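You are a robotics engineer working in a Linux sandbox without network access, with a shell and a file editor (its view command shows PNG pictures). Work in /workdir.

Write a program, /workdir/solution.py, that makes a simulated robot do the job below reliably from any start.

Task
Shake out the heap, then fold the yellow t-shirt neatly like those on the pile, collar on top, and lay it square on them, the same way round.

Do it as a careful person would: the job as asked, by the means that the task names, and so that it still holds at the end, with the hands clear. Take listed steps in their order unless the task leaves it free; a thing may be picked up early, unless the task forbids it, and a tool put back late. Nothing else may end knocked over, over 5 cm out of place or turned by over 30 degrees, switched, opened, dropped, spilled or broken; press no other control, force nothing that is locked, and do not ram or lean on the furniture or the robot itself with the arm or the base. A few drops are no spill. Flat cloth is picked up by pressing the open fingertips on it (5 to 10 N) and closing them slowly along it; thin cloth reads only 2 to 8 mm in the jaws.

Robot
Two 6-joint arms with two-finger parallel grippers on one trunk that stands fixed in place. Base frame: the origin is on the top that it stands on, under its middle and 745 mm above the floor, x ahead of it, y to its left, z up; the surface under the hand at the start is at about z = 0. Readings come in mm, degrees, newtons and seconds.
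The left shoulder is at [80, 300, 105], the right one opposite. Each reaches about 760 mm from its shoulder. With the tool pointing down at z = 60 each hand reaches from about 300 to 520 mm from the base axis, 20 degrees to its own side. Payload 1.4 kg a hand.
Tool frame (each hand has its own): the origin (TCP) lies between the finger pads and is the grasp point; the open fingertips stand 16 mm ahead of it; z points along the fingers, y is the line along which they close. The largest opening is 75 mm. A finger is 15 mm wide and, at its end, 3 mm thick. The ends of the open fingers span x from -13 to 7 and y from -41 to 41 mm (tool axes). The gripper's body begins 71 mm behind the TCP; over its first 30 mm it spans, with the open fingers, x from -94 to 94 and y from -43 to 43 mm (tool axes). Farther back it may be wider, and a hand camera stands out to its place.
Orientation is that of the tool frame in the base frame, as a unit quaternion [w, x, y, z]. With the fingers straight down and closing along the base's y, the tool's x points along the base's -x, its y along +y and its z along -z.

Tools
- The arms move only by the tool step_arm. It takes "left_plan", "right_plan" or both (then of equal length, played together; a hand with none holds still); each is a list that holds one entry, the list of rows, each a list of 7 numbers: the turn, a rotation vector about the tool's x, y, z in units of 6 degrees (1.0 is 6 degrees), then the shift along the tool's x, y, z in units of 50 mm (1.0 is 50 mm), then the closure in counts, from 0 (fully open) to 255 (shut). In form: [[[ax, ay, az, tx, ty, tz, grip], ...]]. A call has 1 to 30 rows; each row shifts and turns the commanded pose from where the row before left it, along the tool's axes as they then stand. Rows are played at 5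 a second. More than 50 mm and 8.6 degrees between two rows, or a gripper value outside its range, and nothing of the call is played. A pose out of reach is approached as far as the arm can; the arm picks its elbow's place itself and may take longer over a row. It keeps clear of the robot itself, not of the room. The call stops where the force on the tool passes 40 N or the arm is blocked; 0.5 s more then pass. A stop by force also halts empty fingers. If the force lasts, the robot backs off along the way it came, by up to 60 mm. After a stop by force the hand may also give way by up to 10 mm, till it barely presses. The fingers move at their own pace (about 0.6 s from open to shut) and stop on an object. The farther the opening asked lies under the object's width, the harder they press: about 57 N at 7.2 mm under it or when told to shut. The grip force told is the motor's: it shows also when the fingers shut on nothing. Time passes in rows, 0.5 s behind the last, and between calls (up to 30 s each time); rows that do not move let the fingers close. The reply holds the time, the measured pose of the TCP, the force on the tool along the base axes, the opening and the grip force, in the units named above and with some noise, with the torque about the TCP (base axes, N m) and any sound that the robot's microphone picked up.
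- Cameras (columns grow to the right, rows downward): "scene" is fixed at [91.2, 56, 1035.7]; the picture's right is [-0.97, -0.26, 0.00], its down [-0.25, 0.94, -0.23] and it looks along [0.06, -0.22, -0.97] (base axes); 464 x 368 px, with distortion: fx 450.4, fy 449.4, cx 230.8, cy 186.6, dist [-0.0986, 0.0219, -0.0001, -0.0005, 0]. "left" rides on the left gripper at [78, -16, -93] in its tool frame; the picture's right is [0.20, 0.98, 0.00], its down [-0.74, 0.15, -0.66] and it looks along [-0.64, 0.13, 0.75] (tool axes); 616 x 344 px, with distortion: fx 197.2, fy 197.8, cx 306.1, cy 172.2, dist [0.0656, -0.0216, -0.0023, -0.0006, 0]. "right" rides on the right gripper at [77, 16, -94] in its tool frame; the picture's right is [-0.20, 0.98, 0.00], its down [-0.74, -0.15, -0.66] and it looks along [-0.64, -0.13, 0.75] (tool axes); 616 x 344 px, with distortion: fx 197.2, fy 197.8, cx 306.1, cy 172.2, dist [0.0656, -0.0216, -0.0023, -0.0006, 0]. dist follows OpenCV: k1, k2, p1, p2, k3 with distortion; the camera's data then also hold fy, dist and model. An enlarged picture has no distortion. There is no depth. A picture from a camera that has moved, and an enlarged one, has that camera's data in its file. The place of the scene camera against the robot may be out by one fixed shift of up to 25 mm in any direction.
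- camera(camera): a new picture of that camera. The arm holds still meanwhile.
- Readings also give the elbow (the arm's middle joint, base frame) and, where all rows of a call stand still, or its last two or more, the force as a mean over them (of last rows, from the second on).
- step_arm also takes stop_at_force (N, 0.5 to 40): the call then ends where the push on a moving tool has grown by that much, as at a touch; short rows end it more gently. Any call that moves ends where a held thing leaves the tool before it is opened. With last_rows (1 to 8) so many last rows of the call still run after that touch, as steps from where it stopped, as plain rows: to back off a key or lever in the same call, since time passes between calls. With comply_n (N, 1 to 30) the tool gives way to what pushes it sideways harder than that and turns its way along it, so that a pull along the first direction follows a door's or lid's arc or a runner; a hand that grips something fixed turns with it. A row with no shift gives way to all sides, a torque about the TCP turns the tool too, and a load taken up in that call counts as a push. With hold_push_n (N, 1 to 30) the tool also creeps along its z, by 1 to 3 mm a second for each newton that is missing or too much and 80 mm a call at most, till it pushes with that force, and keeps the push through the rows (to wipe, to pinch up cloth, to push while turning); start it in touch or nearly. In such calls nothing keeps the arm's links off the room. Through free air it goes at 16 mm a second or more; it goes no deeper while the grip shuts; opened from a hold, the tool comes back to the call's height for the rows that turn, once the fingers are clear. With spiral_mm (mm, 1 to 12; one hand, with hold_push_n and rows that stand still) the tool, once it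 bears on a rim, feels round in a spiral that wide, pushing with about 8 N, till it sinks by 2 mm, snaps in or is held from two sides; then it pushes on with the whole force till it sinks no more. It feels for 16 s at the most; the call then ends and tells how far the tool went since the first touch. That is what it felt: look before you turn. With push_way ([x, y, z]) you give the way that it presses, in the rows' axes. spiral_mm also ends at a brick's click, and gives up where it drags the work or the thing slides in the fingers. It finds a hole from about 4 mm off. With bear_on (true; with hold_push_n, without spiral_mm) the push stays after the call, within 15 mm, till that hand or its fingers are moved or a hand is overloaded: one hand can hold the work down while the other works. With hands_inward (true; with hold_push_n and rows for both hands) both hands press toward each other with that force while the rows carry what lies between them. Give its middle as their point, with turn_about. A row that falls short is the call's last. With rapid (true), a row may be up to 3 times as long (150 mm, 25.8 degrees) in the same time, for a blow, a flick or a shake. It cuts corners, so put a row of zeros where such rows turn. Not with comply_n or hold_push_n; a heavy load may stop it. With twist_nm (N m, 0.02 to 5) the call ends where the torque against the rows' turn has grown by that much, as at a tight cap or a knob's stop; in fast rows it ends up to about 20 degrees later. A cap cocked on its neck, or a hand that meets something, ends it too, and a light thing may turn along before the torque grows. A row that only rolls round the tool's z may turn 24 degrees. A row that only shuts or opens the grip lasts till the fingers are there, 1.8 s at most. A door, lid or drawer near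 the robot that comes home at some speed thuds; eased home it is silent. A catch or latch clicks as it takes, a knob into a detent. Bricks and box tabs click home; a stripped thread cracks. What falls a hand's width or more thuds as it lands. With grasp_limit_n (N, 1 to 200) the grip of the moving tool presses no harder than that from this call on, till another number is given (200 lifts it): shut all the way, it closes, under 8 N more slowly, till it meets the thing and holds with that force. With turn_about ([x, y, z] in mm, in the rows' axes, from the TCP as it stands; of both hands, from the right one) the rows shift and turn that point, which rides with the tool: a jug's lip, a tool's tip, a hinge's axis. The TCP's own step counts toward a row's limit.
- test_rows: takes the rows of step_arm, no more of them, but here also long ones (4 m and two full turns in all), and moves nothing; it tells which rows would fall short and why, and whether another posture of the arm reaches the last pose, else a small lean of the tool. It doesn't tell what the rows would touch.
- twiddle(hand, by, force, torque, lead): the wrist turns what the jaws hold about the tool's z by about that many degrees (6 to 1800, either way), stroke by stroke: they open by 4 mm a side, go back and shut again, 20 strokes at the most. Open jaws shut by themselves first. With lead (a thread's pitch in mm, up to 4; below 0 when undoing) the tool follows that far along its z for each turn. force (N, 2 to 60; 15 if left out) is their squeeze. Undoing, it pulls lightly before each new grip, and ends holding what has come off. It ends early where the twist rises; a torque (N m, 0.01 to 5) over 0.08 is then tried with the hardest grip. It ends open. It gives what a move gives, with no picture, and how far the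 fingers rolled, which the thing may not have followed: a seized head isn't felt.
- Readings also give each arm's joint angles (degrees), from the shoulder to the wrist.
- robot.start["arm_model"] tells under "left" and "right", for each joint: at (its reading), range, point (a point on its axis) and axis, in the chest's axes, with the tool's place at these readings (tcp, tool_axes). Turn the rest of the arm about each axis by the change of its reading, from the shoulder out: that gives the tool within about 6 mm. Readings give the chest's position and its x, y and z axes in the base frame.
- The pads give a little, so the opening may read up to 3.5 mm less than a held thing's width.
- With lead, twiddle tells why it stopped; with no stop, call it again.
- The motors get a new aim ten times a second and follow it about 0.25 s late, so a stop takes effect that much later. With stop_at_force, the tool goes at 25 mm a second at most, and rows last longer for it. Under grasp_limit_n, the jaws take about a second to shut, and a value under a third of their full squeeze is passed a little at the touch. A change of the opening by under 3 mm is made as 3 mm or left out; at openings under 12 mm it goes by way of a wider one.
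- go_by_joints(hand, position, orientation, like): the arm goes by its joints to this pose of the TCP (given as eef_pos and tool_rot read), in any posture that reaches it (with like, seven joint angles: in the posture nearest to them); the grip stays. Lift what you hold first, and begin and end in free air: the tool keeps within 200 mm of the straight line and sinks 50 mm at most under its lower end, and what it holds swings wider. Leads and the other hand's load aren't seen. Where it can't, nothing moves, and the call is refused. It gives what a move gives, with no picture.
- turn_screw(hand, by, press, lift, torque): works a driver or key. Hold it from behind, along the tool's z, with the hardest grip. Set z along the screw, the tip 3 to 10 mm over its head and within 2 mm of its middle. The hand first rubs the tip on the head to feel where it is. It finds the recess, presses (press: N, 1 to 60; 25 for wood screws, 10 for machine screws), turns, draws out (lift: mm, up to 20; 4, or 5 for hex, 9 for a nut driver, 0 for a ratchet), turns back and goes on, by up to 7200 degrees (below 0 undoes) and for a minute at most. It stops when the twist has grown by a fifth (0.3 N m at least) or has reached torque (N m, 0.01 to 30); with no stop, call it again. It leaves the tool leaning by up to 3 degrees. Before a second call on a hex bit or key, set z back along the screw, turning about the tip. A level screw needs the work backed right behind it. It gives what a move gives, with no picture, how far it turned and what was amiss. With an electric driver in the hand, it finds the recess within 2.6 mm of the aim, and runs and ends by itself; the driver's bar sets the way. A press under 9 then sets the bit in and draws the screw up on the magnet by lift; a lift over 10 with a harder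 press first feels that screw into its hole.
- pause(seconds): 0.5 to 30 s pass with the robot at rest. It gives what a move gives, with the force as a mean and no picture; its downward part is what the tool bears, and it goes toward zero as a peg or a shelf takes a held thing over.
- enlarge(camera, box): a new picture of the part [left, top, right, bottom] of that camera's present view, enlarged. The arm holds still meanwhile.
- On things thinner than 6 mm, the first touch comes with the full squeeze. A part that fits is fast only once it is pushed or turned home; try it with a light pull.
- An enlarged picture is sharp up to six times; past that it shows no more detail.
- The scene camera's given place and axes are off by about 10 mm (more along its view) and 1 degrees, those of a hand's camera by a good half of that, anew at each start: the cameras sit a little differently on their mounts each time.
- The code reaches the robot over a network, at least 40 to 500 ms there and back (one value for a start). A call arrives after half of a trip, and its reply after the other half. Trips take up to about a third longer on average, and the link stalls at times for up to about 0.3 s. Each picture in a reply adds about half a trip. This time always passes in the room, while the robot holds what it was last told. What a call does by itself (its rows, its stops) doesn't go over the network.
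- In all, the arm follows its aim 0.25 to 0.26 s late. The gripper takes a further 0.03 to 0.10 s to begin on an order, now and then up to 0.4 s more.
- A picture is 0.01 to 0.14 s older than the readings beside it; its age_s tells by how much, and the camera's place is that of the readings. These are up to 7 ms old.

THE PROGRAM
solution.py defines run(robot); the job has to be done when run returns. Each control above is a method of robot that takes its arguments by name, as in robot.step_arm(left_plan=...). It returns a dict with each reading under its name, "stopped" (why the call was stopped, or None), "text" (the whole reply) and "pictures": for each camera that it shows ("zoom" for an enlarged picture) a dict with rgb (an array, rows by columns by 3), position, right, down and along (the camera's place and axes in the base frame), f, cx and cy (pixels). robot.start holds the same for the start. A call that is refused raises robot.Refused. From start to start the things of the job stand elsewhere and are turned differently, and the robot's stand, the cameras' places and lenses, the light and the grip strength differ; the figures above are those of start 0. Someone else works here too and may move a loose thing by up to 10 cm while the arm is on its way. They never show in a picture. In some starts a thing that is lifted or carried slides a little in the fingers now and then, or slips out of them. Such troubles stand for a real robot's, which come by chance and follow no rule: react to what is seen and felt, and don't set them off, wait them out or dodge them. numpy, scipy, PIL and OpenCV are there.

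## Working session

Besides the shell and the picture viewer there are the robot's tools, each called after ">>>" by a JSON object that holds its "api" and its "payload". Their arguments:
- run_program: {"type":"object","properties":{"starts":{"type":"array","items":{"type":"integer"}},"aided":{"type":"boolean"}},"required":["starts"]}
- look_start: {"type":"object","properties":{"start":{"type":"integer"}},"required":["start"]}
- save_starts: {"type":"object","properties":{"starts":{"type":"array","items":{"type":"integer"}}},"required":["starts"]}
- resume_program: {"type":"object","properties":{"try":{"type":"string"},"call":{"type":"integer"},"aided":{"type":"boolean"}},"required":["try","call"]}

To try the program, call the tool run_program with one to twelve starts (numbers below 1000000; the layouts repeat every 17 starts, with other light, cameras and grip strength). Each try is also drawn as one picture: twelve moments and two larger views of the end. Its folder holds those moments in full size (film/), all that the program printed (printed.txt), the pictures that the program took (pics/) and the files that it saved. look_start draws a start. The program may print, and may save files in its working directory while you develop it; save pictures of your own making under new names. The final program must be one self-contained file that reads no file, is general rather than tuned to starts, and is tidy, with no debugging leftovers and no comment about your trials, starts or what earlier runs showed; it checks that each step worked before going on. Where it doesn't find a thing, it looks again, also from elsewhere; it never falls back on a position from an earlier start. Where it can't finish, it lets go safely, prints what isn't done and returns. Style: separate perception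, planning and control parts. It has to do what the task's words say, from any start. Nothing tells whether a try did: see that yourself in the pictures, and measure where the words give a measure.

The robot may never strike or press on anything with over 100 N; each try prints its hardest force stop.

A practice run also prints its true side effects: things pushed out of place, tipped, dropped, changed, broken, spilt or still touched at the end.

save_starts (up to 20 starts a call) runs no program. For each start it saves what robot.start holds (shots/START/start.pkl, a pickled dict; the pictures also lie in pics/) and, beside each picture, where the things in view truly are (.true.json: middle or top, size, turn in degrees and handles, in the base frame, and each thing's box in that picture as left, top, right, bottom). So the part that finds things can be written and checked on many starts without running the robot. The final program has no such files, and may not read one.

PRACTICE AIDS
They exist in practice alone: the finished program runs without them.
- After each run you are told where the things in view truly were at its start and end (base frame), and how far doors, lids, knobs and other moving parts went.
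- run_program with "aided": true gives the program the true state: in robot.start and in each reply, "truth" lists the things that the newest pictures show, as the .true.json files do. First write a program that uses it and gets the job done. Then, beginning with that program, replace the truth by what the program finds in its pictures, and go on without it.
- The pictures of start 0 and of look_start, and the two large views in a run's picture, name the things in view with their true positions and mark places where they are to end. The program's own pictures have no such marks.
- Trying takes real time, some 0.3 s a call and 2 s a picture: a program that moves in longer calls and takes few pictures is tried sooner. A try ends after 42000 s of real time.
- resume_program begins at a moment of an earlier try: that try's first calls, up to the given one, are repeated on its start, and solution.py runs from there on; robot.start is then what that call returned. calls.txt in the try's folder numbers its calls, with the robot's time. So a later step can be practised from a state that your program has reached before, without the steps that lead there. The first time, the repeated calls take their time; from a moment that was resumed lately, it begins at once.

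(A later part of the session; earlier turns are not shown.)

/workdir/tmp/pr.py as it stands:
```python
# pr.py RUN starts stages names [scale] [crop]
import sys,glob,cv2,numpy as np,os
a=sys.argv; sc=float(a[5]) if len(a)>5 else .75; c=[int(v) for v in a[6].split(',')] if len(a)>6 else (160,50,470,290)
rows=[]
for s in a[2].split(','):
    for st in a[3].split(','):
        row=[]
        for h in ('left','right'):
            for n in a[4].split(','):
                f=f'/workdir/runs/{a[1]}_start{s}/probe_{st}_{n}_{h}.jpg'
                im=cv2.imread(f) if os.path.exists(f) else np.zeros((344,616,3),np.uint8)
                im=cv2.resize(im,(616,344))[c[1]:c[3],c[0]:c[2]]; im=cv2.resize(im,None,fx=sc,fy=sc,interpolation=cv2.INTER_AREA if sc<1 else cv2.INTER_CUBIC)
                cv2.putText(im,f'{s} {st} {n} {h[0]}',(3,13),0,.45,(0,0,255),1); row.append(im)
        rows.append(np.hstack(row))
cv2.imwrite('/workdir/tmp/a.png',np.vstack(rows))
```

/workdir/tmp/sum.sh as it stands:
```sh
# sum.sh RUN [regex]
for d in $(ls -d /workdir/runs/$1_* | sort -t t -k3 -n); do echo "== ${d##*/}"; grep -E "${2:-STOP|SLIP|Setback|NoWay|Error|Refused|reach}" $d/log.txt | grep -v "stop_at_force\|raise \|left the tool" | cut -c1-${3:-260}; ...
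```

```bash
cd /workdir; for d in $(ls -d runs/022_* | sort -t t -k3 -n); do echo $d $(head -c 400 $d/printed.txt); done; python tmp/maps.py 022 last 4 0.55 60 640 -480 380
```

```text
runs/022_start1 Starting over: the shirt does not come to lie flat. Not done: the print of the folded shirt does not show; the pile is not quite back in its place.
runs/022_start2 Not done: the shirt does not lie square on the pile.
runs/022_start3 Starting over: the sides are not folded in straight. Not done: the shirt does not come to lie flat.
runs/022_start4 Starting over: the sides are not folded in straight. Not done: the shirt does not come to lie flat.
runs/022_start6 Not done: the shirt does not lie square on the pile.
runs/022_start7 Not done: the shirt does not lie square on the pile; the pile is not quite back in its place.
runs/022_start9 Not done: the shirt does not lie square on the pile.
runs/022_start10 The shirt lies folded on the pile.
runs/022_start12 The shirt lies folded on the pile.
runs/022_start13 Starting over: the hands cannot get to the cloth. Not done: the hands cannot get to the cloth.
runs/022_start15 Not done: the shirt does not lie square on the pile.
runs/022_start16 Not done: the shirt does not lie square on the pile.
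```

View /workdir/tmp/a.png

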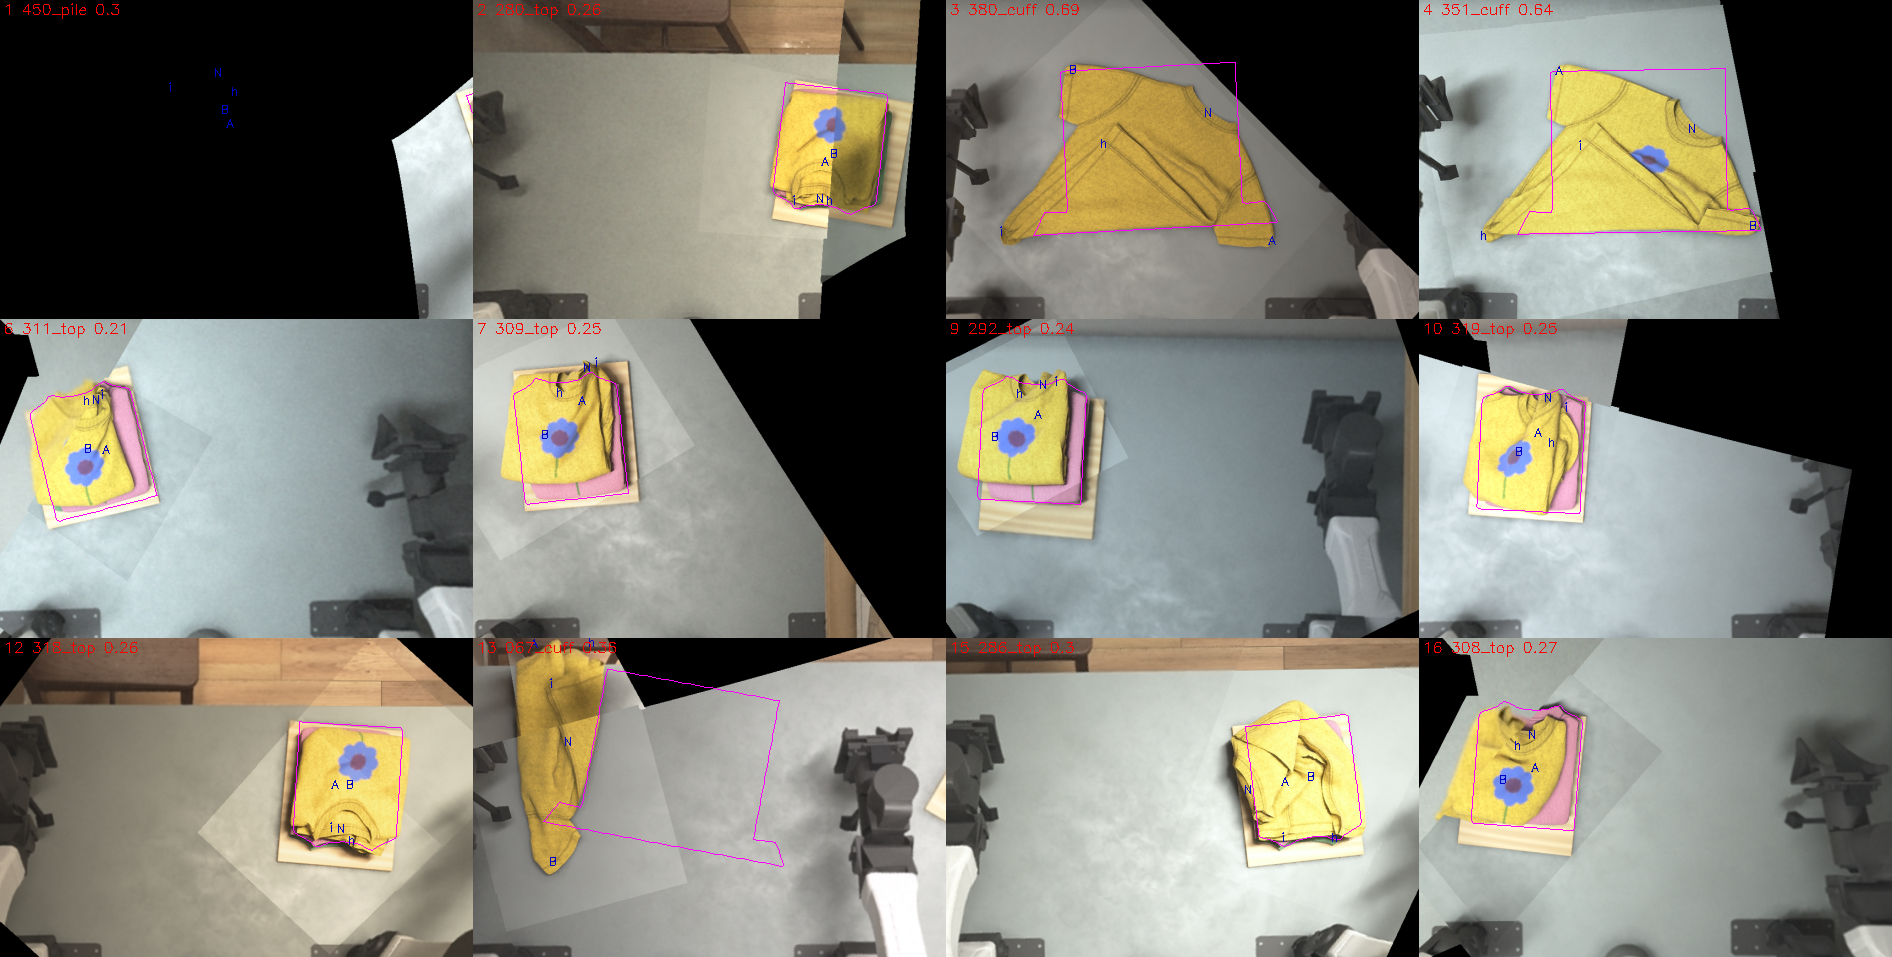

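```bash
cd /workdir; bash tmp/sum.sh 022 '# (located|span|pinched|Missed|Setback|one by)' 100 | sed -e 's/# //; s/pinched //; s/Scoop/S/; s/located/\nLOC/; s/span \([0-9]*\)\.[0-9]*/span \1/; s/left/L/; s/right/R/' | sed -e 's/\(gap [0-9.]*\) .*/\1;/' | tr '\n' ' ' | sed -e 's/== /\n== /g; s/\(LOC [a-z]* \[[^]]*\] [-0-9.]* [0-9.]*\) [0-9.]*/\1\n/g' | tr -s ' '
```

```text
== 022_start1 L Grip 42 lag -4.1 gap 1.8; R Grip 42 lag -2.2 gap 2.4; span 463 LOC cuff [501. -54.6] 159.1 0.78
 LOC cuff [497.5 -52. ] 158.5 0.97
 L Grip 42 lag -1.8 gap 2.2; R Grip 42 lag -4.8 gap 2.2; span 468 LOC cuff [510.4 -1.6] 176.1 0.52
 L Grip 42 lag -5.3 gap 2.9; R Grip 42 lag -5.8 gap 1.8; span 474 LOC cuff [513.8 12.3] 179.2 0.52
 L Grip 42 lag -7.6 gap 3.5; R Grip 42 lag -10.3 gap 2.2; span 474 LOC cuff [508.8 2.5] 177.3 0.51
 L Grip 42 lag -9.5 gap 3.0; R Grip 42 lag -3.6 gap 3.2; span 471 LOC cuff [512.1 -10.6] 175.9 0.51
 L Grip 42 lag -0.3 gap 3.0; R Grip 42 lag -5.4 gap 3.7; span 467 LOC cuff [502.5 3.3] 174.6 0.5
 L Grip 42 lag -9.5 gap 2.6; R Grip 42 lag -3.9 gap 2.6; span 475 LOC cuff [520.2 -12.5] 174.1 0.49
 Setback the shirt does not come to lie flat L Grip 42 lag -8.2 gap 2.4; R Grip 42 lag -2.5 gap 1.9; span 475 LOC cuff [522.2 -22. ] 172.4 0.48
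 L Grip 42 lag -8.1 gap 2.9; R Grip 42 lag -2.1 gap 2.6; span 472 LOC cuff [527.3 -19.7] 172.8 0.47
 L Grip 42 lag -9.9 gap 2.9; R Grip 42 lag -3.7 gap 2.6; span 469 LOC cuff [503.5 -21.4] -176.2 0.72
 LOC cuff [516.4 -16.1] -174.2 1.0
 L S 37 lag 3.9 gap 2.4; R S 37 lag 8.5 gap 2.6; span 307 LOC hem [149. -8.5] -0.5 0.91
 R S 38 lag 2.9 gap 2.2; L S 35 lag 10.0 gap 4.0; LOC side [142.4 12.5] -4.5 0.71
 L S 38 lag 2.4 gap 2.4; R S 33 lag 12.1 gap 2.1; LOC side [121.8 -18.2] 2.2 0.93
 R S 33 lag 0.8 gap 1.9; L S 33 lag 6.1 gap 2.2; LOC tuck [120.9 -24.5] 3.9 0.97
 R S 33 lag 4.6 gap 5.0; LOC tuck [122. -21.2] 3.3 0.98
 L S 45 lag 2.5 gap 3.0; R S 45 lag -0.0 gap 2.9; LOC half [ 81.3 -42.3] 4.5 0.85
 
== 022_start2 L Grip 42 lag -7.9 gap 3.2; R Grip 42 lag 0.6 gap 1.9; span 413 LOC cuff [524.2 -23.8] -176.5 0.78
 LOC cuff [522.4 -28.4] -179.8 0.96
 L S 37 lag 2.7 gap 2.1; R S 37 lag 11.6 gap 1.6; R S 37 lag 8.4 gap 2.9; span 315 LOC hem [153.2 0.9] -5.0 0.92
 LOC hem [151.5 1.4] -4.4 0.78
 R S 38 lag 4.5 gap 2.9; L S 38 lag 13.4 gap 3.0; LOC side [150.5 20.5] -7.0 0.79
 L S 38 lag 3.0 gap 1.6; R S 33 lag 11.0 gap 1.8; LOC side [145.5 21.4] -6.3 0.97
 L S 45 lag 1.6 gap 3.2; R S 45 lag -6.6 gap 3.0; LOC half [ 69.8 -39.7] 3.6 0.82
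 L S 57 lag 5.8 gap 8.5; R S 57 lag 2.0 gap 7.4; 
== 022_start3 L Grip 42 lag -8.1 gap 2.0; R Grip 42 lag -5.0 gap 2.3; span 471 LOC cuff [491.7 78. ] -178.9 0.82
 LOC cuff [488.3 79.8] -177.2 0.96
 L S 37 lag 3.6 gap 3.1; R S 37 lag 6.9 gap 2.0; span 309 LOC hem [147.5 -3.6] 5.1 0.99
 LOC hem [147.5 -3.5] 5.4 0.99
 L S 37 lag 0.7 gap 2.0; R Grip 42 lag 6.6 gap 3.1; span 375 LOC sidehang [308.5 209.8] -87.7 0.85
 R S 38 lag 16.0 gap 2.3; L S 33 lag 2.0 gap 2.3; LOC side [295.1 220.1] -89.3 0.51
 Setback the sides are not folded in straight L Grip 42 lag -4.3 gap 2.3; R Grip 42 lag -1.2 gap 3.5; span 406 LOC cuff [486.3 73.2] -174.1 0.45
 L S 37 lag 1.5 gap 2.7; R S 37 lag 3.0 gap 3.5; span 315 LOC hem [174.4 -91. ] 9.4 0.32
 L Grip 42 lag -10.0 gap 3.1; R Grip 42 lag -2.1 gap 2.7; span 461 LOC cuff [507.5 -3.3] 179.5 0.53
 L Grip 42 lag -5.5 gap 3.1; R Grip 42 lag 0.7 gap 2.3; span 479 LOC cuff [510.1 26.7] -178.4 0.53
 L Grip 42 lag -11.2 gap 2.7; R Grip 42 lag -7.0 gap 2.7; span 481 LOC cuff [521.4 11.6] -177.7 0.56
 L Grip 42 lag -10.5 gap 2.7; R Grip 42 lag 2.2 gap 2.3; span 481 LOC cuff [523.9 4. ] -179.3 0.56
 L Grip 42 lag -10.8 gap 3.1; R Grip 42 lag -0.3 gap 2.7; span 480 LOC cuff [518.5 13.2] -177.0 0.54
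 
== 022_start4 L Grip 42 lag -11.6 gap 2.8; R Grip 42 lag -4.7 gap 2.4; span 424 LOC cuff [499.9 63.7] -174.6 0.62
 LOC cuff [498.2 54.7] -177.1 0.94
 L S 37 lag 7.5 gap 4.6; R S 37 lag 1.4 gap 2.0; span 309 LOC hem [155.8 0.3] 7.1 0.95
 LOC hem [153.6 2.1] 7.1 0.94
 L S 37 lag -2.4 gap 1.8; R Grip 42 lag 5.9 gap 2.0; span 376 LOC sidehang [317.4 212.9] -90.4 0.66
 R S 38 lag 7.1 gap 3.1; L S 33 lag 8.7 gap 2.2; LOC side [325.7 207.3] -95.7 0.59
 Setback the sides are not folded in straight L Grip 42 lag -9.2 gap 2.9; R Grip 42 lag -8.5 gap 7.6; span 423 LOC cuff [496.5 44.5] -178.0 0.37
 L Grip 42 lag -4.3 gap 2.5; R Grip 42 lag -8.4 gap 2.7; span 473 LOC cuff [382.5 -23.1] 152.3 0.38
 L Grip 42 lag -2.7 gap 2.4; R Grip 42 lag -10.8 gap 3.4; span 467 LOC cuff [512.1 -42.2] 177.4 0.42
 L Grip 42 lag -7.6 gap 3.9; R Grip 42 lag -6.0 gap 2.4; span 342 LOC cuff [512.7 16.4] -178.7 0.47
 L Grip 42 lag -8.9 gap 2.1; R Grip 42 lag -5.5 gap 2.8; span 442 LOC cuff [468.2 -7.3] 175.1 0.39
 L Grip 42 lag -3.7 gap 3.6; R Grip 42 lag -12.4 gap 3.1; span 445 LOC cuff [509.3 -12.8] 179.1 0.54
 L Grip 42 lag -6.8 gap 2.7; R Grip 42 lag -6.6 gap 2.5; span 480 LOC cuff [512.6 -17.9] -179.1 0.55
 
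== 022_start6 L Grip 42 lag -11.0 gap 2.3; R Grip 42 lag -6.5 gap 3.5; span 467 LOC cuff [494.8 57.4] 179.6 0.76
 LOC cuff [486.5 61.6] -178.6 0.94
 L S 37 lag 3.6 gap 4.6; R S 37 lag 4.3 gap 2.3; span 303 LOC hem [131.5 -0.8] 8.1 0.97
 LOC hem [129.1 -1.7] 8.2 0.97
 L S 37 lag 1.0 gap 3.5; R Grip 42 lag 3.5 gap 2.6; span 374 LOC sidehang [308.8 214.2] -88.8 0.82
 R S 38 lag 12.6 gap 2.6; L S 33 lag 5.0 gap 2.3; LOC side [311.9 222.5] -92.6 0.78
 L S 45 lag 2.1 gap 3.5; R S 45 lag 10.2 gap 2.6; R S 45 lag 11.4 gap 4.3; LOC half [261.1 258.4] -84.8 0.85
 R S 57 lag -7.0 gap 3.5; L S 57 lag 7.9 gap 4.1; R S 57 lag -6.4 gap 3.2; L S 57 lag 7.0 gap 5.5; 
== 022_start7 L Grip 42 lag -10.4 gap 2.5; R Grip 42 lag -11.2 gap 2.1; span 461 LOC cuff [498.4 49.6] 178.5 0.69
 LOC cuff [492.2 60. ] -178.3 0.93
 L S 37 lag 9.4 gap 2.3; R S 37 lag 3.0 gap 3.9; span 300 LOC hem [153.7 -16.9] 5.9 0.79
 LOC hem [150.5 -17.1] 6.0 0.81
 L S 37 lag -8.0 gap 2.8; R Grip 42 lag 7.6 gap 3.2; span 368 LOC sidehang [315. 223.4] -90.5 0.64
 R S 38 lag 10.2 gap 2.3; L S 33 lag 13.6 gap 0.0; L S 33 lag 11.3 gap 2.3; LOC side [325.4 226.3] -92.6 0.83
 L S 45 lag 0.1 gap 2.3; R S 45 lag 11.1 gap 1.8; L S 45 lag -1.2 gap 2.5; R S 45 lag 10.6 gap 4.4; LOC half [305.4 273.7] -89.4 0.77
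 R S 57 lag -7.4 gap 6.2; L S 57 lag 9.2 gap 6.2; 
== 022_start9 L Grip 42 lag -8.5 gap 2.4; R Grip 42 lag -0.8 gap 1.8; span 450 LOC cuff [499.7 65.1] -174.5 0.68
 LOC cuff [495.4 61.8] -176.0 0.93
 L S 37 lag 6.6 gap 2.1; R S 37 lag 0.9 gap 2.4; span 307 LOC hem [159.5 -0.4] 3.5 0.99
 LOC hem [157.5 0.1] 3.3 0.99
 L S 37 lag -5.8 gap 2.4; R Grip 42 lag 4.4 gap 3.0; span 378 LOC sidehang [315.8 222.8] -89.3 0.69
 R S 38 lag 6.8 gap 2.7; L S 33 lag 8.9 gap 1.8; LOC side [314.3 221.9] -89.6 0.85
 L S 45 lag -3.6 gap 3.9; R S 45 lag 12.8 gap 2.7; R S 45 lag 14.1 gap 4.8; LOC half [310.8 266.1] -89.0 0.97
 R S 57 lag -4.0 gap 7.8; L S 57 lag 10.6 gap 6.6; 
== 022_start10 L Grip 42 lag -9.7 gap 1.9; R Grip 42 lag -2.1 gap 1.9; span 472 LOC cuff [499.7 67.2] -178.9 0.79
 LOC cuff [486.9 77.8] -175.6 0.98
 L S 37 lag 1.9 gap 3.0; R S 37 lag 5.1 gap 1.5; R S 37 lag 5.2 gap 2.6; span 309 LOC hem [141.9 -0.6] 3.7 0.91
 LOC hem [142.6 -3.2] 4.7 0.94
 L S 37 lag -0.3 gap 1.9; R Grip 42 lag 4.5 gap 2.2; span 382 LOC sidehang [314.1 204.4] -90.0 0.91
 R S 38 lag 11.4 gap 2.2; L S 34 lag 3.9 gap 2.2; LOC side [308. 209.2] -90.0 0.83
 L S 45 lag -2.1 gap 4.4; R S 45 lag 10.7 gap 3.0; LOC half [238.4 225.5] -78.0 0.86
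 R S 57 lag -4.6 gap 3.7; L S 57 lag 11.4 gap 2.6; R S 57 lag -1.4 gap 5.9; L S 57 lag 3.2 gap 3.0; 
== 022_start12 L Grip 42 lag 0.7 gap 2.4; R Grip 42 lag -3.6 gap 2.2; span 432 LOC cuff [517.4 -38.2] -179.4 0.78
 LOC cuff [513.7 -46.5] 179.1 0.97
 L S 37 lag -2.3 gap 2.2; R S 37 lag 8.3 gap 2.0; span 315 LOC hem [166.3 5.7] -1.3 0.74
 LOC hem [168.2 6.3] -1.8 0.74
 R S 38 lag 1.9 gap 2.6; L S 36 lag 12.6 gap 1.8; LOC side [153.4 4.1] -0.5 0.75
 L S 38 lag 1.5 gap 2.9; R S 34 lag 11.4 gap 1.1; R S 34 lag 12.8 gap 3.1; LOC side [147.7 6.1] -0.2 0.7
 L S 33 lag 2.4 gap 1.8; LOC tuck [148.5 5.7] -0.3 0.8
 L S 45 lag 4.0 gap 3.5; R S 45 lag -8.6 gap 4.4; LOC half [ 79.9 -31.9] 5.9 0.85
 L S 57 lag -0.3 gap 8.1; R S 57 lag 1.8 gap 7.3; 
== 022_start13 L Grip 42 lag -0.8 gap 2.9; R Grip 42 lag -1.7 gap 1.7; span 477 LOC cuff [554.9 -20.7] 169.5 0.24
 Setback the hands cannot get to the cloth 
== 022_start15 L Grip 42 lag -0.8 gap 2.3; R Grip 42 lag -0.3 gap 2.0; span 434 LOC cuff [500.2 -27.2] -179.5 0.66
 LOC cuff [496.5 -25.7] -179.9 0.96
 L S 37 lag -1.3 gap 2.3; R S 37 lag 9.7 gap 2.0; span 309 LOC hem [154.6 -1.7] -0.3 0.91
 LOC hem [154.9 -1.9] -0.3 0.92
 R S 38 lag 4.8 gap 2.0; L S 35 lag 15.1 gap 2.0; LOC side [152.6 2.7] -0.7 0.88
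 L S 38 lag -2.5 gap 4.7; R S 35 lag 8.5 gap 2.0; LOC side [149.4 -0.6] 0.1 0.98
 R S 33 lag 3.8 gap 2.3; LOC tuck [149.8 -0.9] 0.1 1.0
 L S 45 lag -4.2 gap 3.5; R S 45 lag -4.4 gap 4.3; LOC half [ 79.7 -68.9] 9.2 0.79
 L S 57 lag 4.0 gap 8.6; R S 57 lag 1.6 gap 8.2; 
== 022_start16 L Grip 42 lag -16.5 gap 2.1; R Grip 42 lag -6.7 gap 2.1; span 470 LOC cuff [499.9 48.3] -177.6 0.78
 LOC cuff [495.2 50.2] -174.6 0.94
 L S 37 lag 11.6 gap 2.7; R S 37 lag 7.1 gap 3.0; span 307 LOC hem [141.2 -5.2] 11.2 0.82
 LOC hem [140.3 -3.8] 11.3 0.81
 L S 37 lag -1.9 gap 3.0; R Grip 42 lag 3.3 gap 3.3; span 343 LOC sidehang [317.2 233.8] -91.1 0.62
 R S 38 lag 13.8 gap 2.1; L S 33 lag 2.5 gap 2.1; LOC side [311.1 226.2] -92.3 0.65
 L S 45 lag -1.5 gap 3.9; R S 45 lag 7.2 gap 3.9; LOC half [343.1 235.1] -99.0 0.72
 R S 57 lag -5.5 gap 4.2; L S 57 lag 7.0 gap 7.5; R S 57 lag -6.9 gap 3.9; 
```

```bash
cd /workdir && cat > tmp/brief.sh <<'EOF'
# brief.sh RUN : compact stage summary
bash /workdir/tmp/sum.sh $1 '# (located|span|pinched|Missed|Setback|one by|margins)' 100 | sed -e 's/# //; s/pinched //; s/Scoop/S/; s/Grip/G/; s/located/LOC/; s/span \([0-9]*\)\.[0-9]*/span \1/; s/left/L/; s/right/R/; s/\(gap [0-9.]*\) .*/\1;/; s/ lag//; s/gap /g/; s/\[(.*//; s/\(LOC [a-z]* \[[^]]*\] [-0-9.]* [0-9.]*\) [0-9.]*/\1 |/' | tr '\n' ' ' | sed -e 's/== /\n== /g' | tr -s ' '; echo
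EOF
python tmp/maps.py 022_start3,022_start4,022_start6,022_start7,022_start9,022_start10,022_start16 sidehang,side.,half 5 0.62 130 560 -290 330
```

```text
(no output)
```

View /workdir/tmp/a.png

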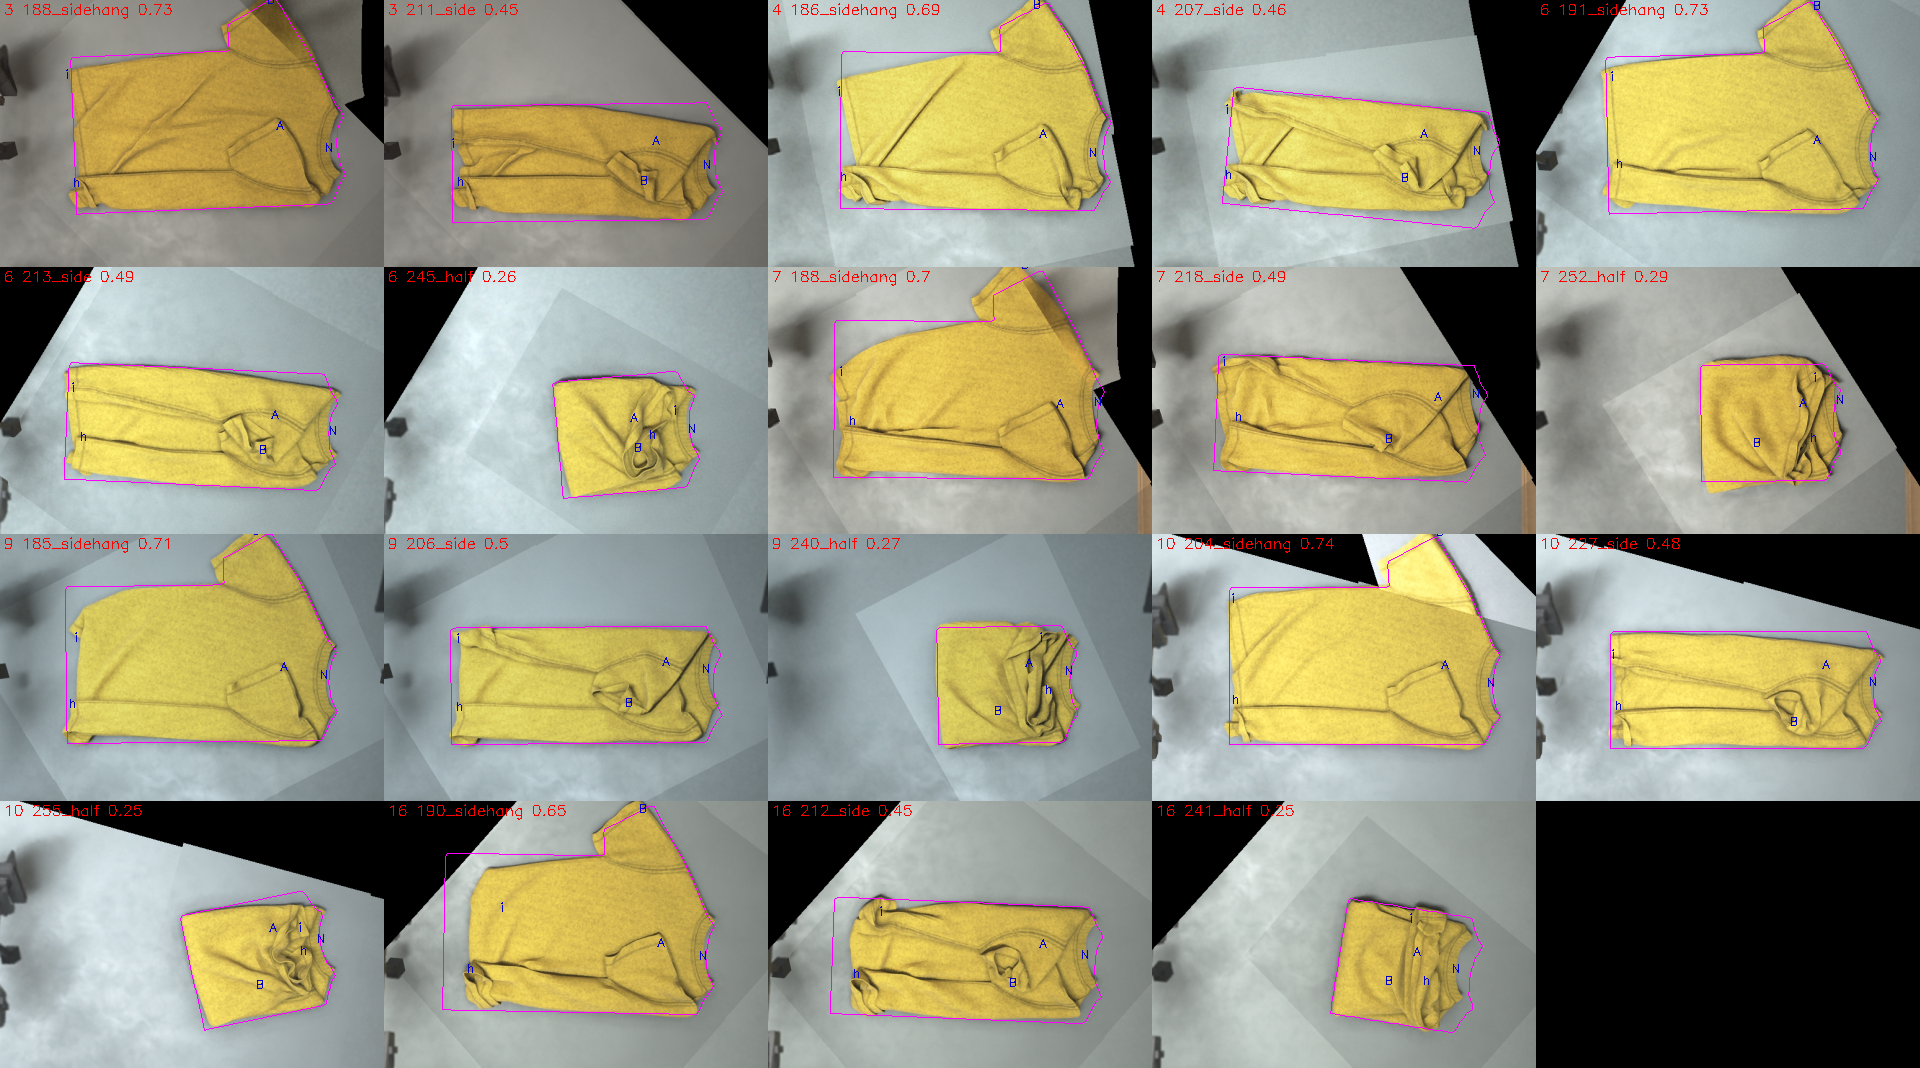

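```bash
cd /workdir && python tmp/maps.py 022_start1,022_start2,022_start12,022_start15 side.,tuck,half 6 0.72 110 620 -220 220; cp tmp/a.png tmp/b.png; bash tmp/sum.sh 022 '# (aim|margins)' 90 | tr '\n' ' ' | sed 's/==/\n/g'; python tmp/pr.py 022 2,12,15,9,10,16 4 pinched,top,held,opened 0.75
```

```text
 022_start1 # aim 49.67447406055385 1.0 [ 2.5 -3.3] 
 022_start2 # aim 76.26192350539054 0.8260869565217391 [-9.2 -7.1] # margins [-7.5  3.3 -5.  46.7] [278.3  -3.9] [('t-s', 367.0, -266.0, 92.0), ('pin', 360.0 # margins [-7.3  6.5 -5.8 46.8] [277.9  -4.2] [('t-s', 367.0, -266.0, 91.0), ('pin', 360.0 
 022_start3 
 022_start4 
 022_start6 # aim 16.34583110777629 0.6304347826086957 [-6.7 39.7] # margins [-13.5 -36.3  12.3  24.5] [293.9  19.2] [('t-s', 396.0, 223.0, 99.0), ('pin', 40 # margins [-12.5 -36.6   7.9  24.6] [293.9  20.4] [('t-s', 395.0, 224.0, 99.0), ('pin', 40 
 022_start7 # aim 12.53214720640193 0.8695652173913043 [-8.1 44.1] # margins [-31.6 -10.3  11.8  36.4] [320.8  18.5] [('t-s', 448.0, 214.0, 106.0), ('pin', 4 # margins [-30.9 -12.   11.2  36.2] [322.9  18.8] [('t-s', 449.0, 215.0, 91.0), ('pin', 43 
 022_start9 # aim 13.832933022555778 0.9347826086956522 [-1.6 39. ] # margins [-22.5 -17.1   1.9  36.9] [315.6  31.4] [('t-s', 425.0, 251.0, 90.0), ('pin', 42 # margins [-32.2 -33.4  14.   36.8] [326.7  32. ] [('t-s', 432.0, 252.0, 91.0), ('pin', 42 
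 022_start10 # aim 25.812017616028243 0.717391304347826 [ 0.8 23.3] # margins [  7.8 -12.7  -8.6  24. ] [302.7  27.2] [('t-s', 395.0, 188.0, 109.0), ('pin', 4 # margins [ 5.  -9.1 -6.  24.9] [302.2  26.4] [('t-s', 395.0, 189.0, 104.0), ('pin', 416.0 
 022_start12 # aim 71.98603192464486 1.0 [-8.6 -4.7] # margins [-5.4 -2.6 14.  16.3] [274.3  18.6] [('t-s', 386.0, -256.0, 91.0), ('pin', 384.0 # margins [-6.7  3.5 13.6 16.2] [276.4  17.1] [('t-s', 386.0, -256.0, 89.0), ('pin', 384.0 
 022_start13 
 022_start15 # aim 72.899674216883 1.0 [-8.3 -8.8] # margins [34.8 26.8 -6.4  9.7] False [('t-s', 401.0, -239.0, 105.0), ('pin', 377.0, -272. # margins [34.7 26.9 -0.7  9.1] False [('t-s', 401.0, -239.0, 103.0), ('pin', 377.0, -272. 
 022_start16 # aim 12.222783005840029 0.9347826086956522 [ 5.6 39.4] # margins [  0.7 -32.1 -22.2  60.5] [276.6  21.3] [('t-s', 381.0, 232.0, 100.0), ('pin', 4 # margins [  0.5 -27.7 -11.9  59.5] [282.5  21.7] [('t-s', 383.0, 233.0, 97.0), ('pin', 40 
```

View /workdir/tmp/b.png

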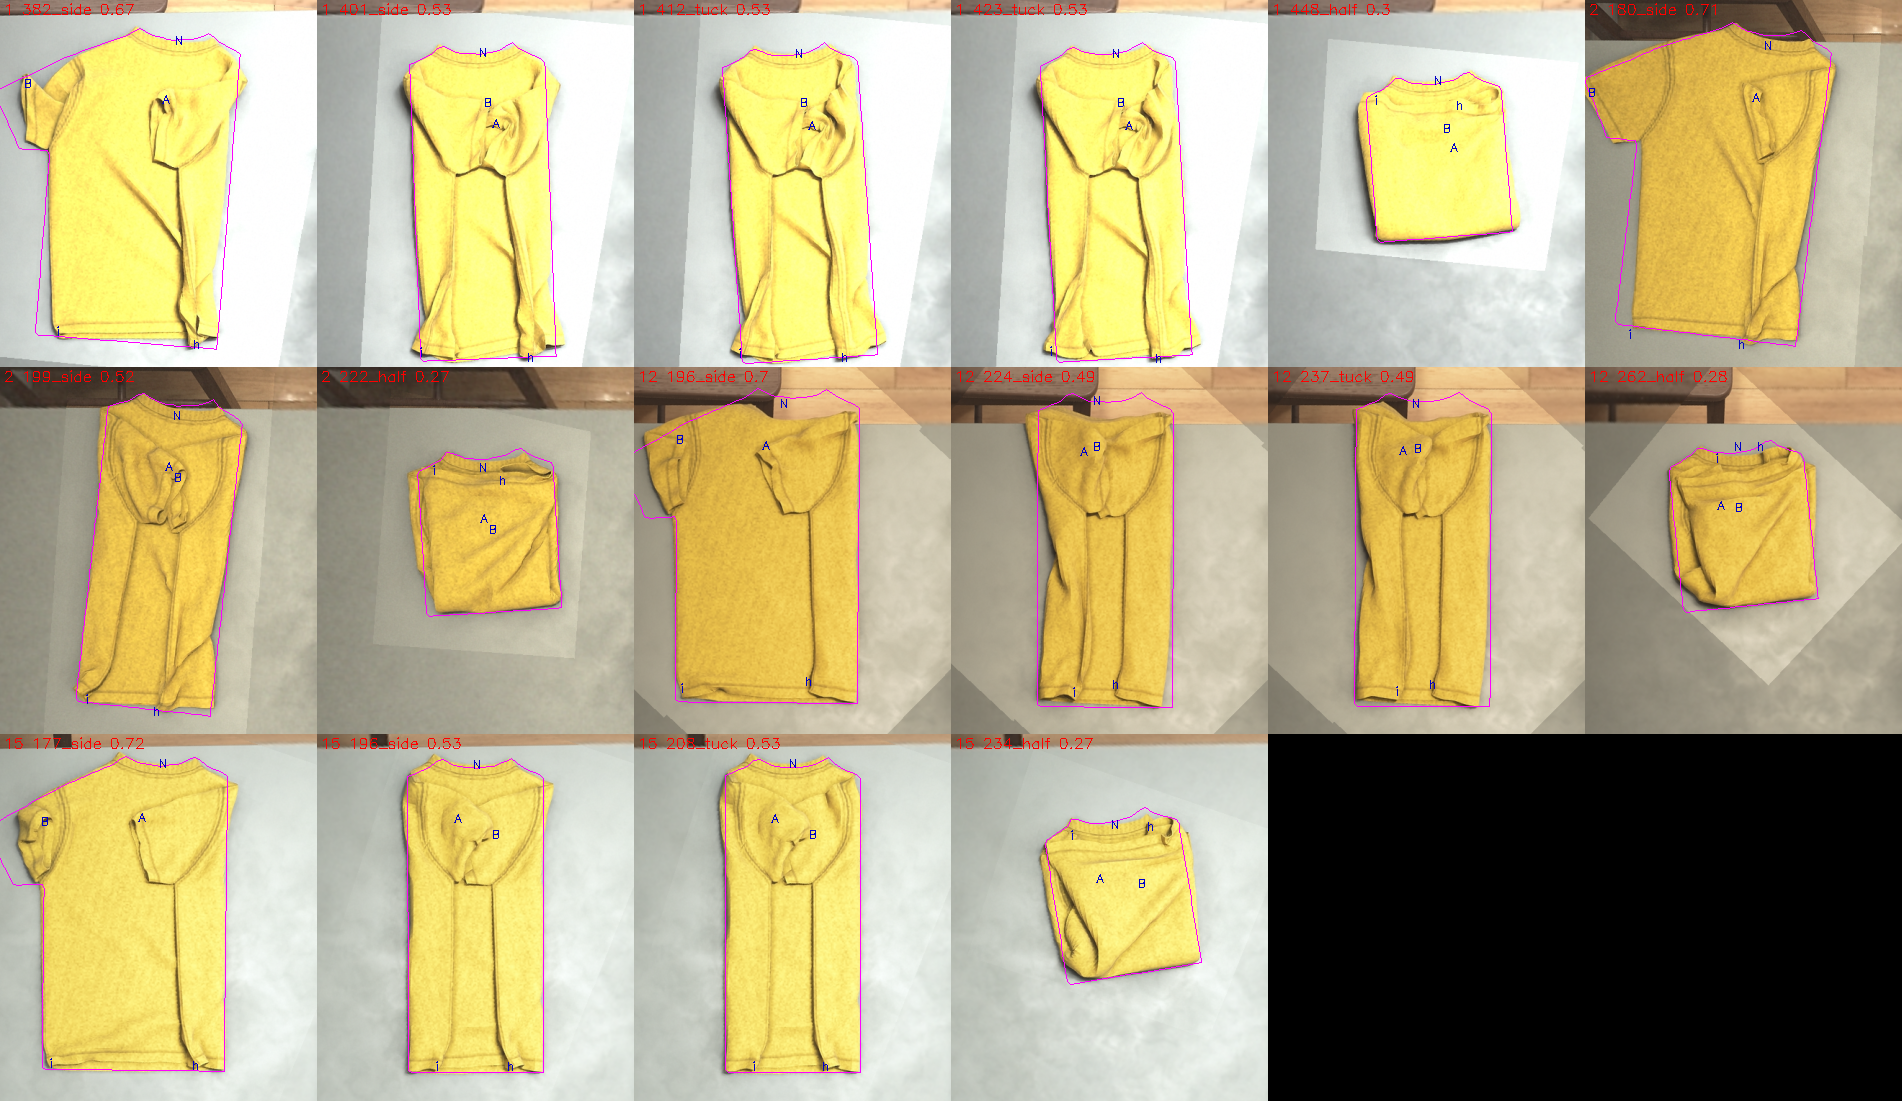

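View /workdir/tmp/a.png

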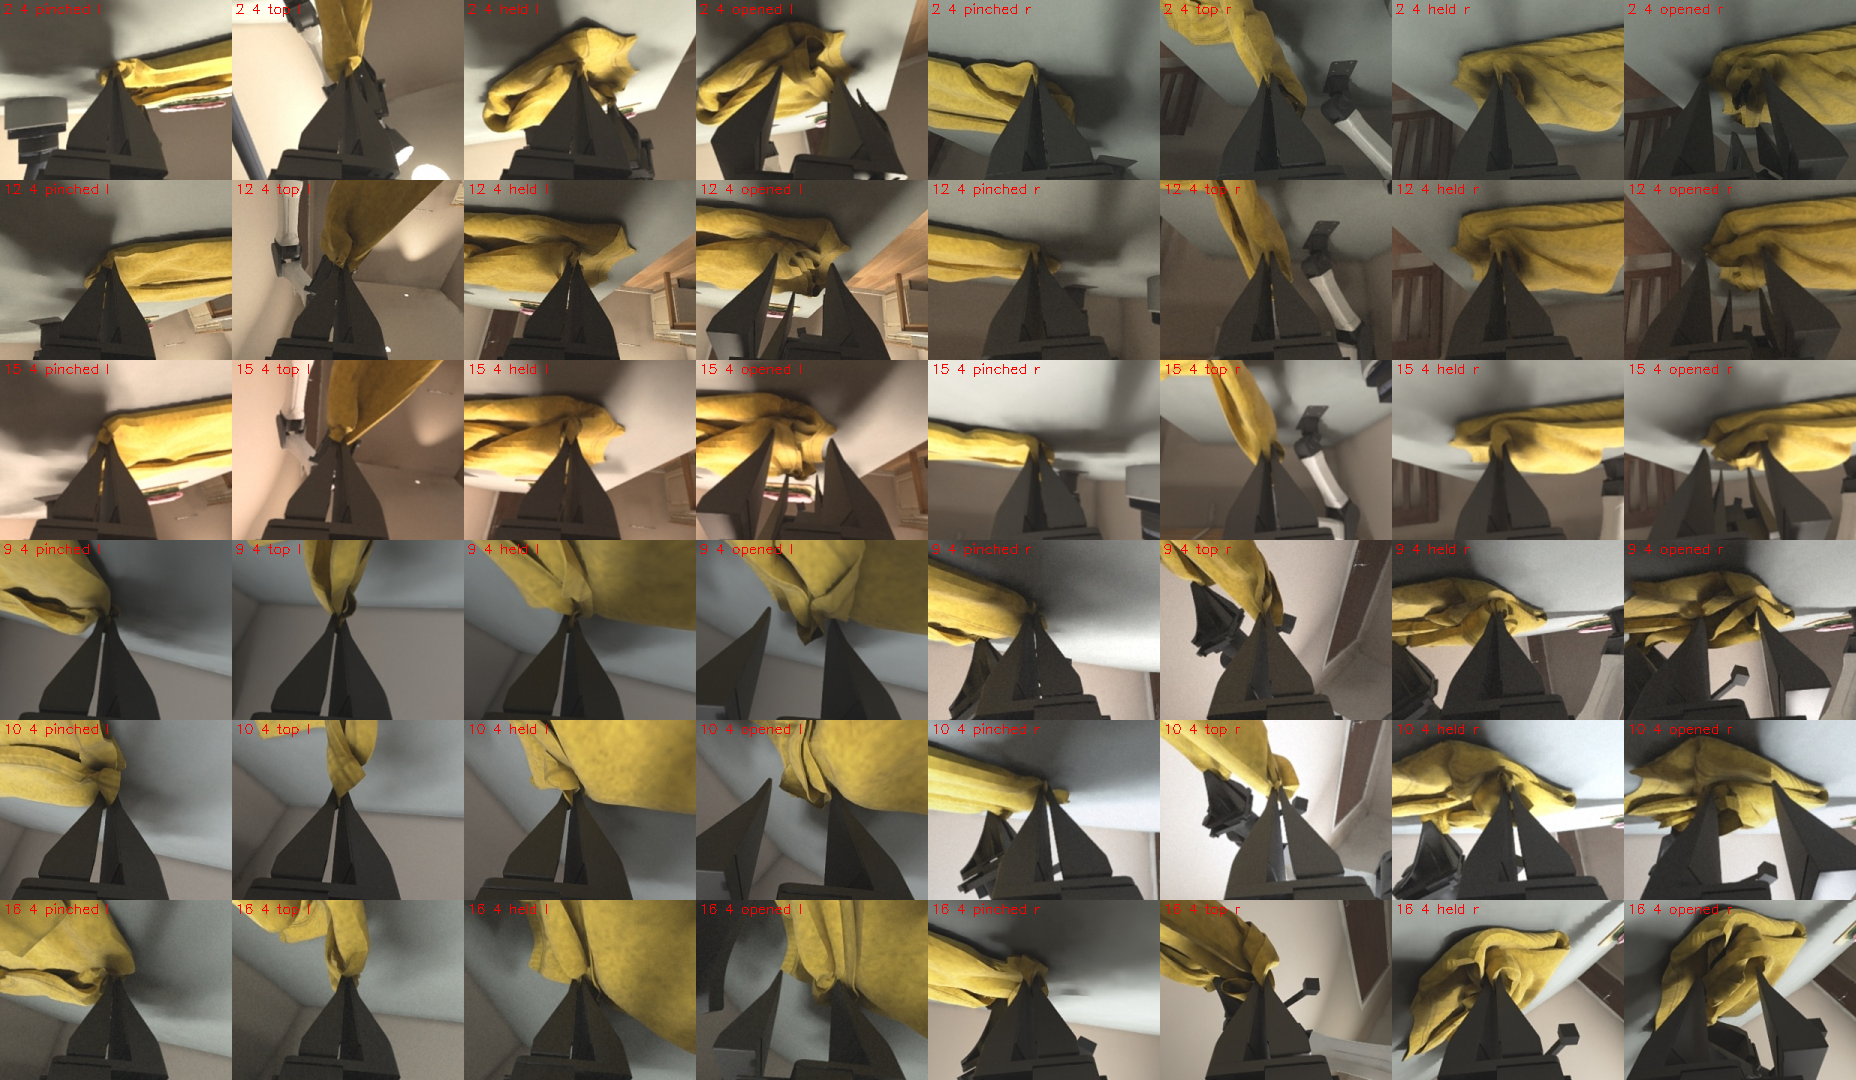

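```bash
cd /workdir; for s in 2 12 15 6 7 9 10 16; do echo "== $s"; grep -E "^# (take|pile \[|opened|located half)" runs/022_start$s/log.txt | tail -7 | sed -e "s/array(//g; s/)//g; s/\[('t-s.*//; s/'left'/L/g; s/'right'/R/g" | tr -s ' '; done; python tmp/pr.py 022 2,12,15,7,9,10 5 pinched,held,opened 1.0; cp tmp/a.png tmp/b.png;  python tmp/maps.py 022 p5 4 0.62 130 640 -420 380
```

```text
== 2
# take {L: [ 189.3, 100.4, 15.8, -123.3, -9.3, -37. ], R: [176.1, -63.7, 16.4, 92.7, 11.9, 12.6]} {L: [ 455.5, 75. , 32.9, -132.3, -5.5, -32.8], R: [437.1, -95.2, 33.9, 92.7, -0.9, 20. ]}
# opened 48 []
# located half [ 69.8 -39.7] 3.6 0.82 41400.0
# pile [ 320.5 -541.4] 156.9 0.96 35728.0 [288.5 0.9] 
# pile [ 365.9 -268.8] 173.6 0.97 35058.0 [288.5 2. ] 
# take {L: [443.3, 61.4, 15.9, -77.4, -3.4, -37.6], R: [444. , -86.9, 16.5, 57.6, -3.3, 16.3]} {L: [ 296.1, -187.5, 75.3, -87.4, 49.2, -25.8], R: [ 291.6, -337. , 79.3, 38.6, 34.4, 27.4]}
# opened 48 []
== 12
# take {L: [186. , 82.2, 16.5, -99.3, 9.1, -21.8], R: [182.1, -68.6, 15.8, 107.7, 1. , 38.1]} {L: [456.1, 81.7, 33.7, -99.3, -4.5, -27.6], R: [455.3, -73.6, 33.7, 98.7, -4.2, 27.7]}
# opened 48 []
# located half [ 79.9 -31.9] 5.9 0.85 41318.0
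# pile [ 321.7 -568.5] 173.2 0.95 35110.0 [288.1 0.6] 
# pile [ 368.5 -252. ] 176.5 0.97 36050.0 [287.2 1.7] 
# take {L: [450.1, 80.6, 15.9, -75.1, -1.9, -37.7], R: [464.1, -64.4, 16.5, 68.9, -6.4, 15.3]} {L: [ 294.3, -172.2, 74.1, -84.5, 52. , -39.2], R: [ 289.9, -320.6, 79.4, 59.5, 33.8, 21.9]}
# opened 48 []
== 15
# take {L: [179.9, 77.4, 16.5, -98.9, 9.2, -21.7], R: [184.7, -84.3, 15.8, 108.1, 0.7, 38.1]} {L: [456. , 82.8, 33.7, -98.9, -4.3, -27.7], R: [456.5, -85.7, 33.2, 99.1, -5.7, 35.6]}
# opened 48 []
# located half [ 79.7 -68.9] 9.2 0.79 41728.0
# pile [ 406.1 -454.9] -164.2 0.96 36185.0 [289. 0.4] 
# pile [ 377.3 -271.7] -172.9 0.99 37697.0 [287.4 1.4] 
# take {L: [442. , 66.9, 15.9, -71.8, 0.3, -37.8], R: [460.1, -82.6, 16.5, 81.2, -9.5, 13.6]} {L: [ 292.3, -204.6, 77.4, -73.9, 42.7, -25.2], R: [ 318.7, -357.1, 78.6, 70.1, 31.9, 35.2]}
# opened 48 []
== 6
# take {L: [376.9, 196.1, 16.5, -29.6, 11.2, -20.7], R: [237.2, 181.9, 15.8, 51.4, 32.2, 20.3]} {L: [ 367. , -131.6, 30.8, -38.6, -6.8, -40.6], R: [ 223.7, -146.6, 32.3, 78.4, 8.8, 43.1]}
# opened 48 []
# located half [261.1 258.4] -84.8 0.85 37503.0
# pile [167.9 571.5] 33.2 0.98 36681.0 [290.3 0.6] 
# pile [405. 213.7] 14.5 0.98 36057.0 [292.1 2.2] 
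# take {L: [ 222. , -109.5, 15.9, -21.8, 37.7, -2.7], R: [ 355.5, -129.9, 16.4, 41.2, 13.5, 27.1]} {R: [491.6, 160.2, 77.6, -57.5, 15.3, 43. ], L: [ 437.2, 297.2, 79.9, -102.5, 11.5, -31.2]}
# opened 48 []
== 7
# take {L: [388.2, 206.6, 15.8, -38.6, 20.4, -32.2], R: [243.2, 182.4, 16.3, 42.4, 29.1, 9.7]} {L: [ 381.2, -133.5, 32.9, -47.6, 5.6, -32.8], R: [ 231.5, -145.9, 32.3, 69.4, 15.5, 41.2]}
# opened 48 []
# located half [305.4 273.7] -89.4 0.77 43763.0
# pile [149.6 677.8] 22.3 0.97 36444.0 [289.6 0.5] 
# pile [425.7 203.2] 6.2 0.98 36867.0 [289.6 1.4] 
# take {L: [233.2, -96. , 15.9, -35.4, 36. , -11.5], R: [ 378.5, -113.6, 16.5, -8.4, -10.2, 13.1]} {R: [501.1, 132. , 77.1, -65.8, 18.1, 47.6], L: [ 475.3, 282. , 80. , -110.8, 12.6, -17.6]}
# opened 48 []
== 9
# take {L: [384.8, 187.6, 15.8, -35.6, 22. , -31.1], R: [230.2, 185.3, 16.3, 45.4, 28.6, 11.2]} {L: [ 394.6, -133.1, 32.9, -44.6, 7.3, -32.5], R: [ 234.4, -153.5, 32.3, 72.4, 13.3, 42. ]}
# opened 48 []
# located half [310.8 266.1] -89.0 0.97 42048.0
# pile [ 55.5 589.2] -15.9 0.97 36730.0 [293.4 0.5] 
# pile [421.1 223.1] -3.0 0.97 37226.0 [291.2 0.6] 
# take {L: [ 241.4, -107.7, 15.9, -44. , 33.9, -16.7], R: [ 388.5, -126.7, 16.5, -8. , -10.3, 13.1]} {R: [494.3, 140. , 79.4, -75. , 8.1, 39.4], L: [ 486.5, 293.4, 80. , -111. , 12.5, -17.6]}
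# opened 48 []
== 10
# take {L: [374.4, 182.1, 16.3, -36. , 15.3, -26.6], R: [230.6, 173.4, 15.8, 45. , 34.3, 16.6]} {L: [ 381.7, -132.4, 30.8, -36. , -5. , -40.9], R: [ 231.6, -151.4, 33.2, 63. , 16.3, 32.1]}
# opened 48 []
# located half [238.4 225.5] -78.0 0.86 37355.0
# pile [ 73.3 610.7] -0.1 1.0 38695.0 [288. 1.] 
# pile [403.8 175.6] -2.9 0.99 37058.0 [289.6 1.4] 
# take {L: [ 241.5, -150.6, 15.9, -33. , 36.5, -10. ], R: [ 376.4, -141.4, 15.9, 48. , 15.6, 34.4]} {R: [469. , 93.7, 78.6, -65.9, -1.6, 47.5], L: [ 464.9, 242.6, 79.6, -119.9, 13.6, -12.4]}
# opened 48 []
== 16
# take {L: [364. , 161.6, 16.3, -47.3, 9.8, -29.1], R: [235.1, 159.9, 16.3, 33.7, 30.2, 5.1]} {L: [ 362.5, -132.2, 30.7, -29.3, -7.2, -37.3], R: [ 231. , -147.8, 30.9, 33.7, 4.4, 43.8]}
# opened 48 []
# located half [343.1 235.1] -99.0 0.72 35850.0
# pile [155.3 578. ] -5.5 0.99 36161.0 [288.6 0.4] 
# pile [409.6 183.2] -4.5 0.98 36003.0 [289.6 2.3] 
# take {L: [ 221.5, -103.5, 15.9, -27. , 37.3, -6.1], R: [ 344.2, -146.3, 16.6, 36. , 9.4, 21.1]} {R: [461.3, 106.5, 77.6, -49.5, 9.2, 44.7], L: [ 454.7, 249.4, 79.9, -112.5, 5.9, -32.8]}
# opened 48 []
```

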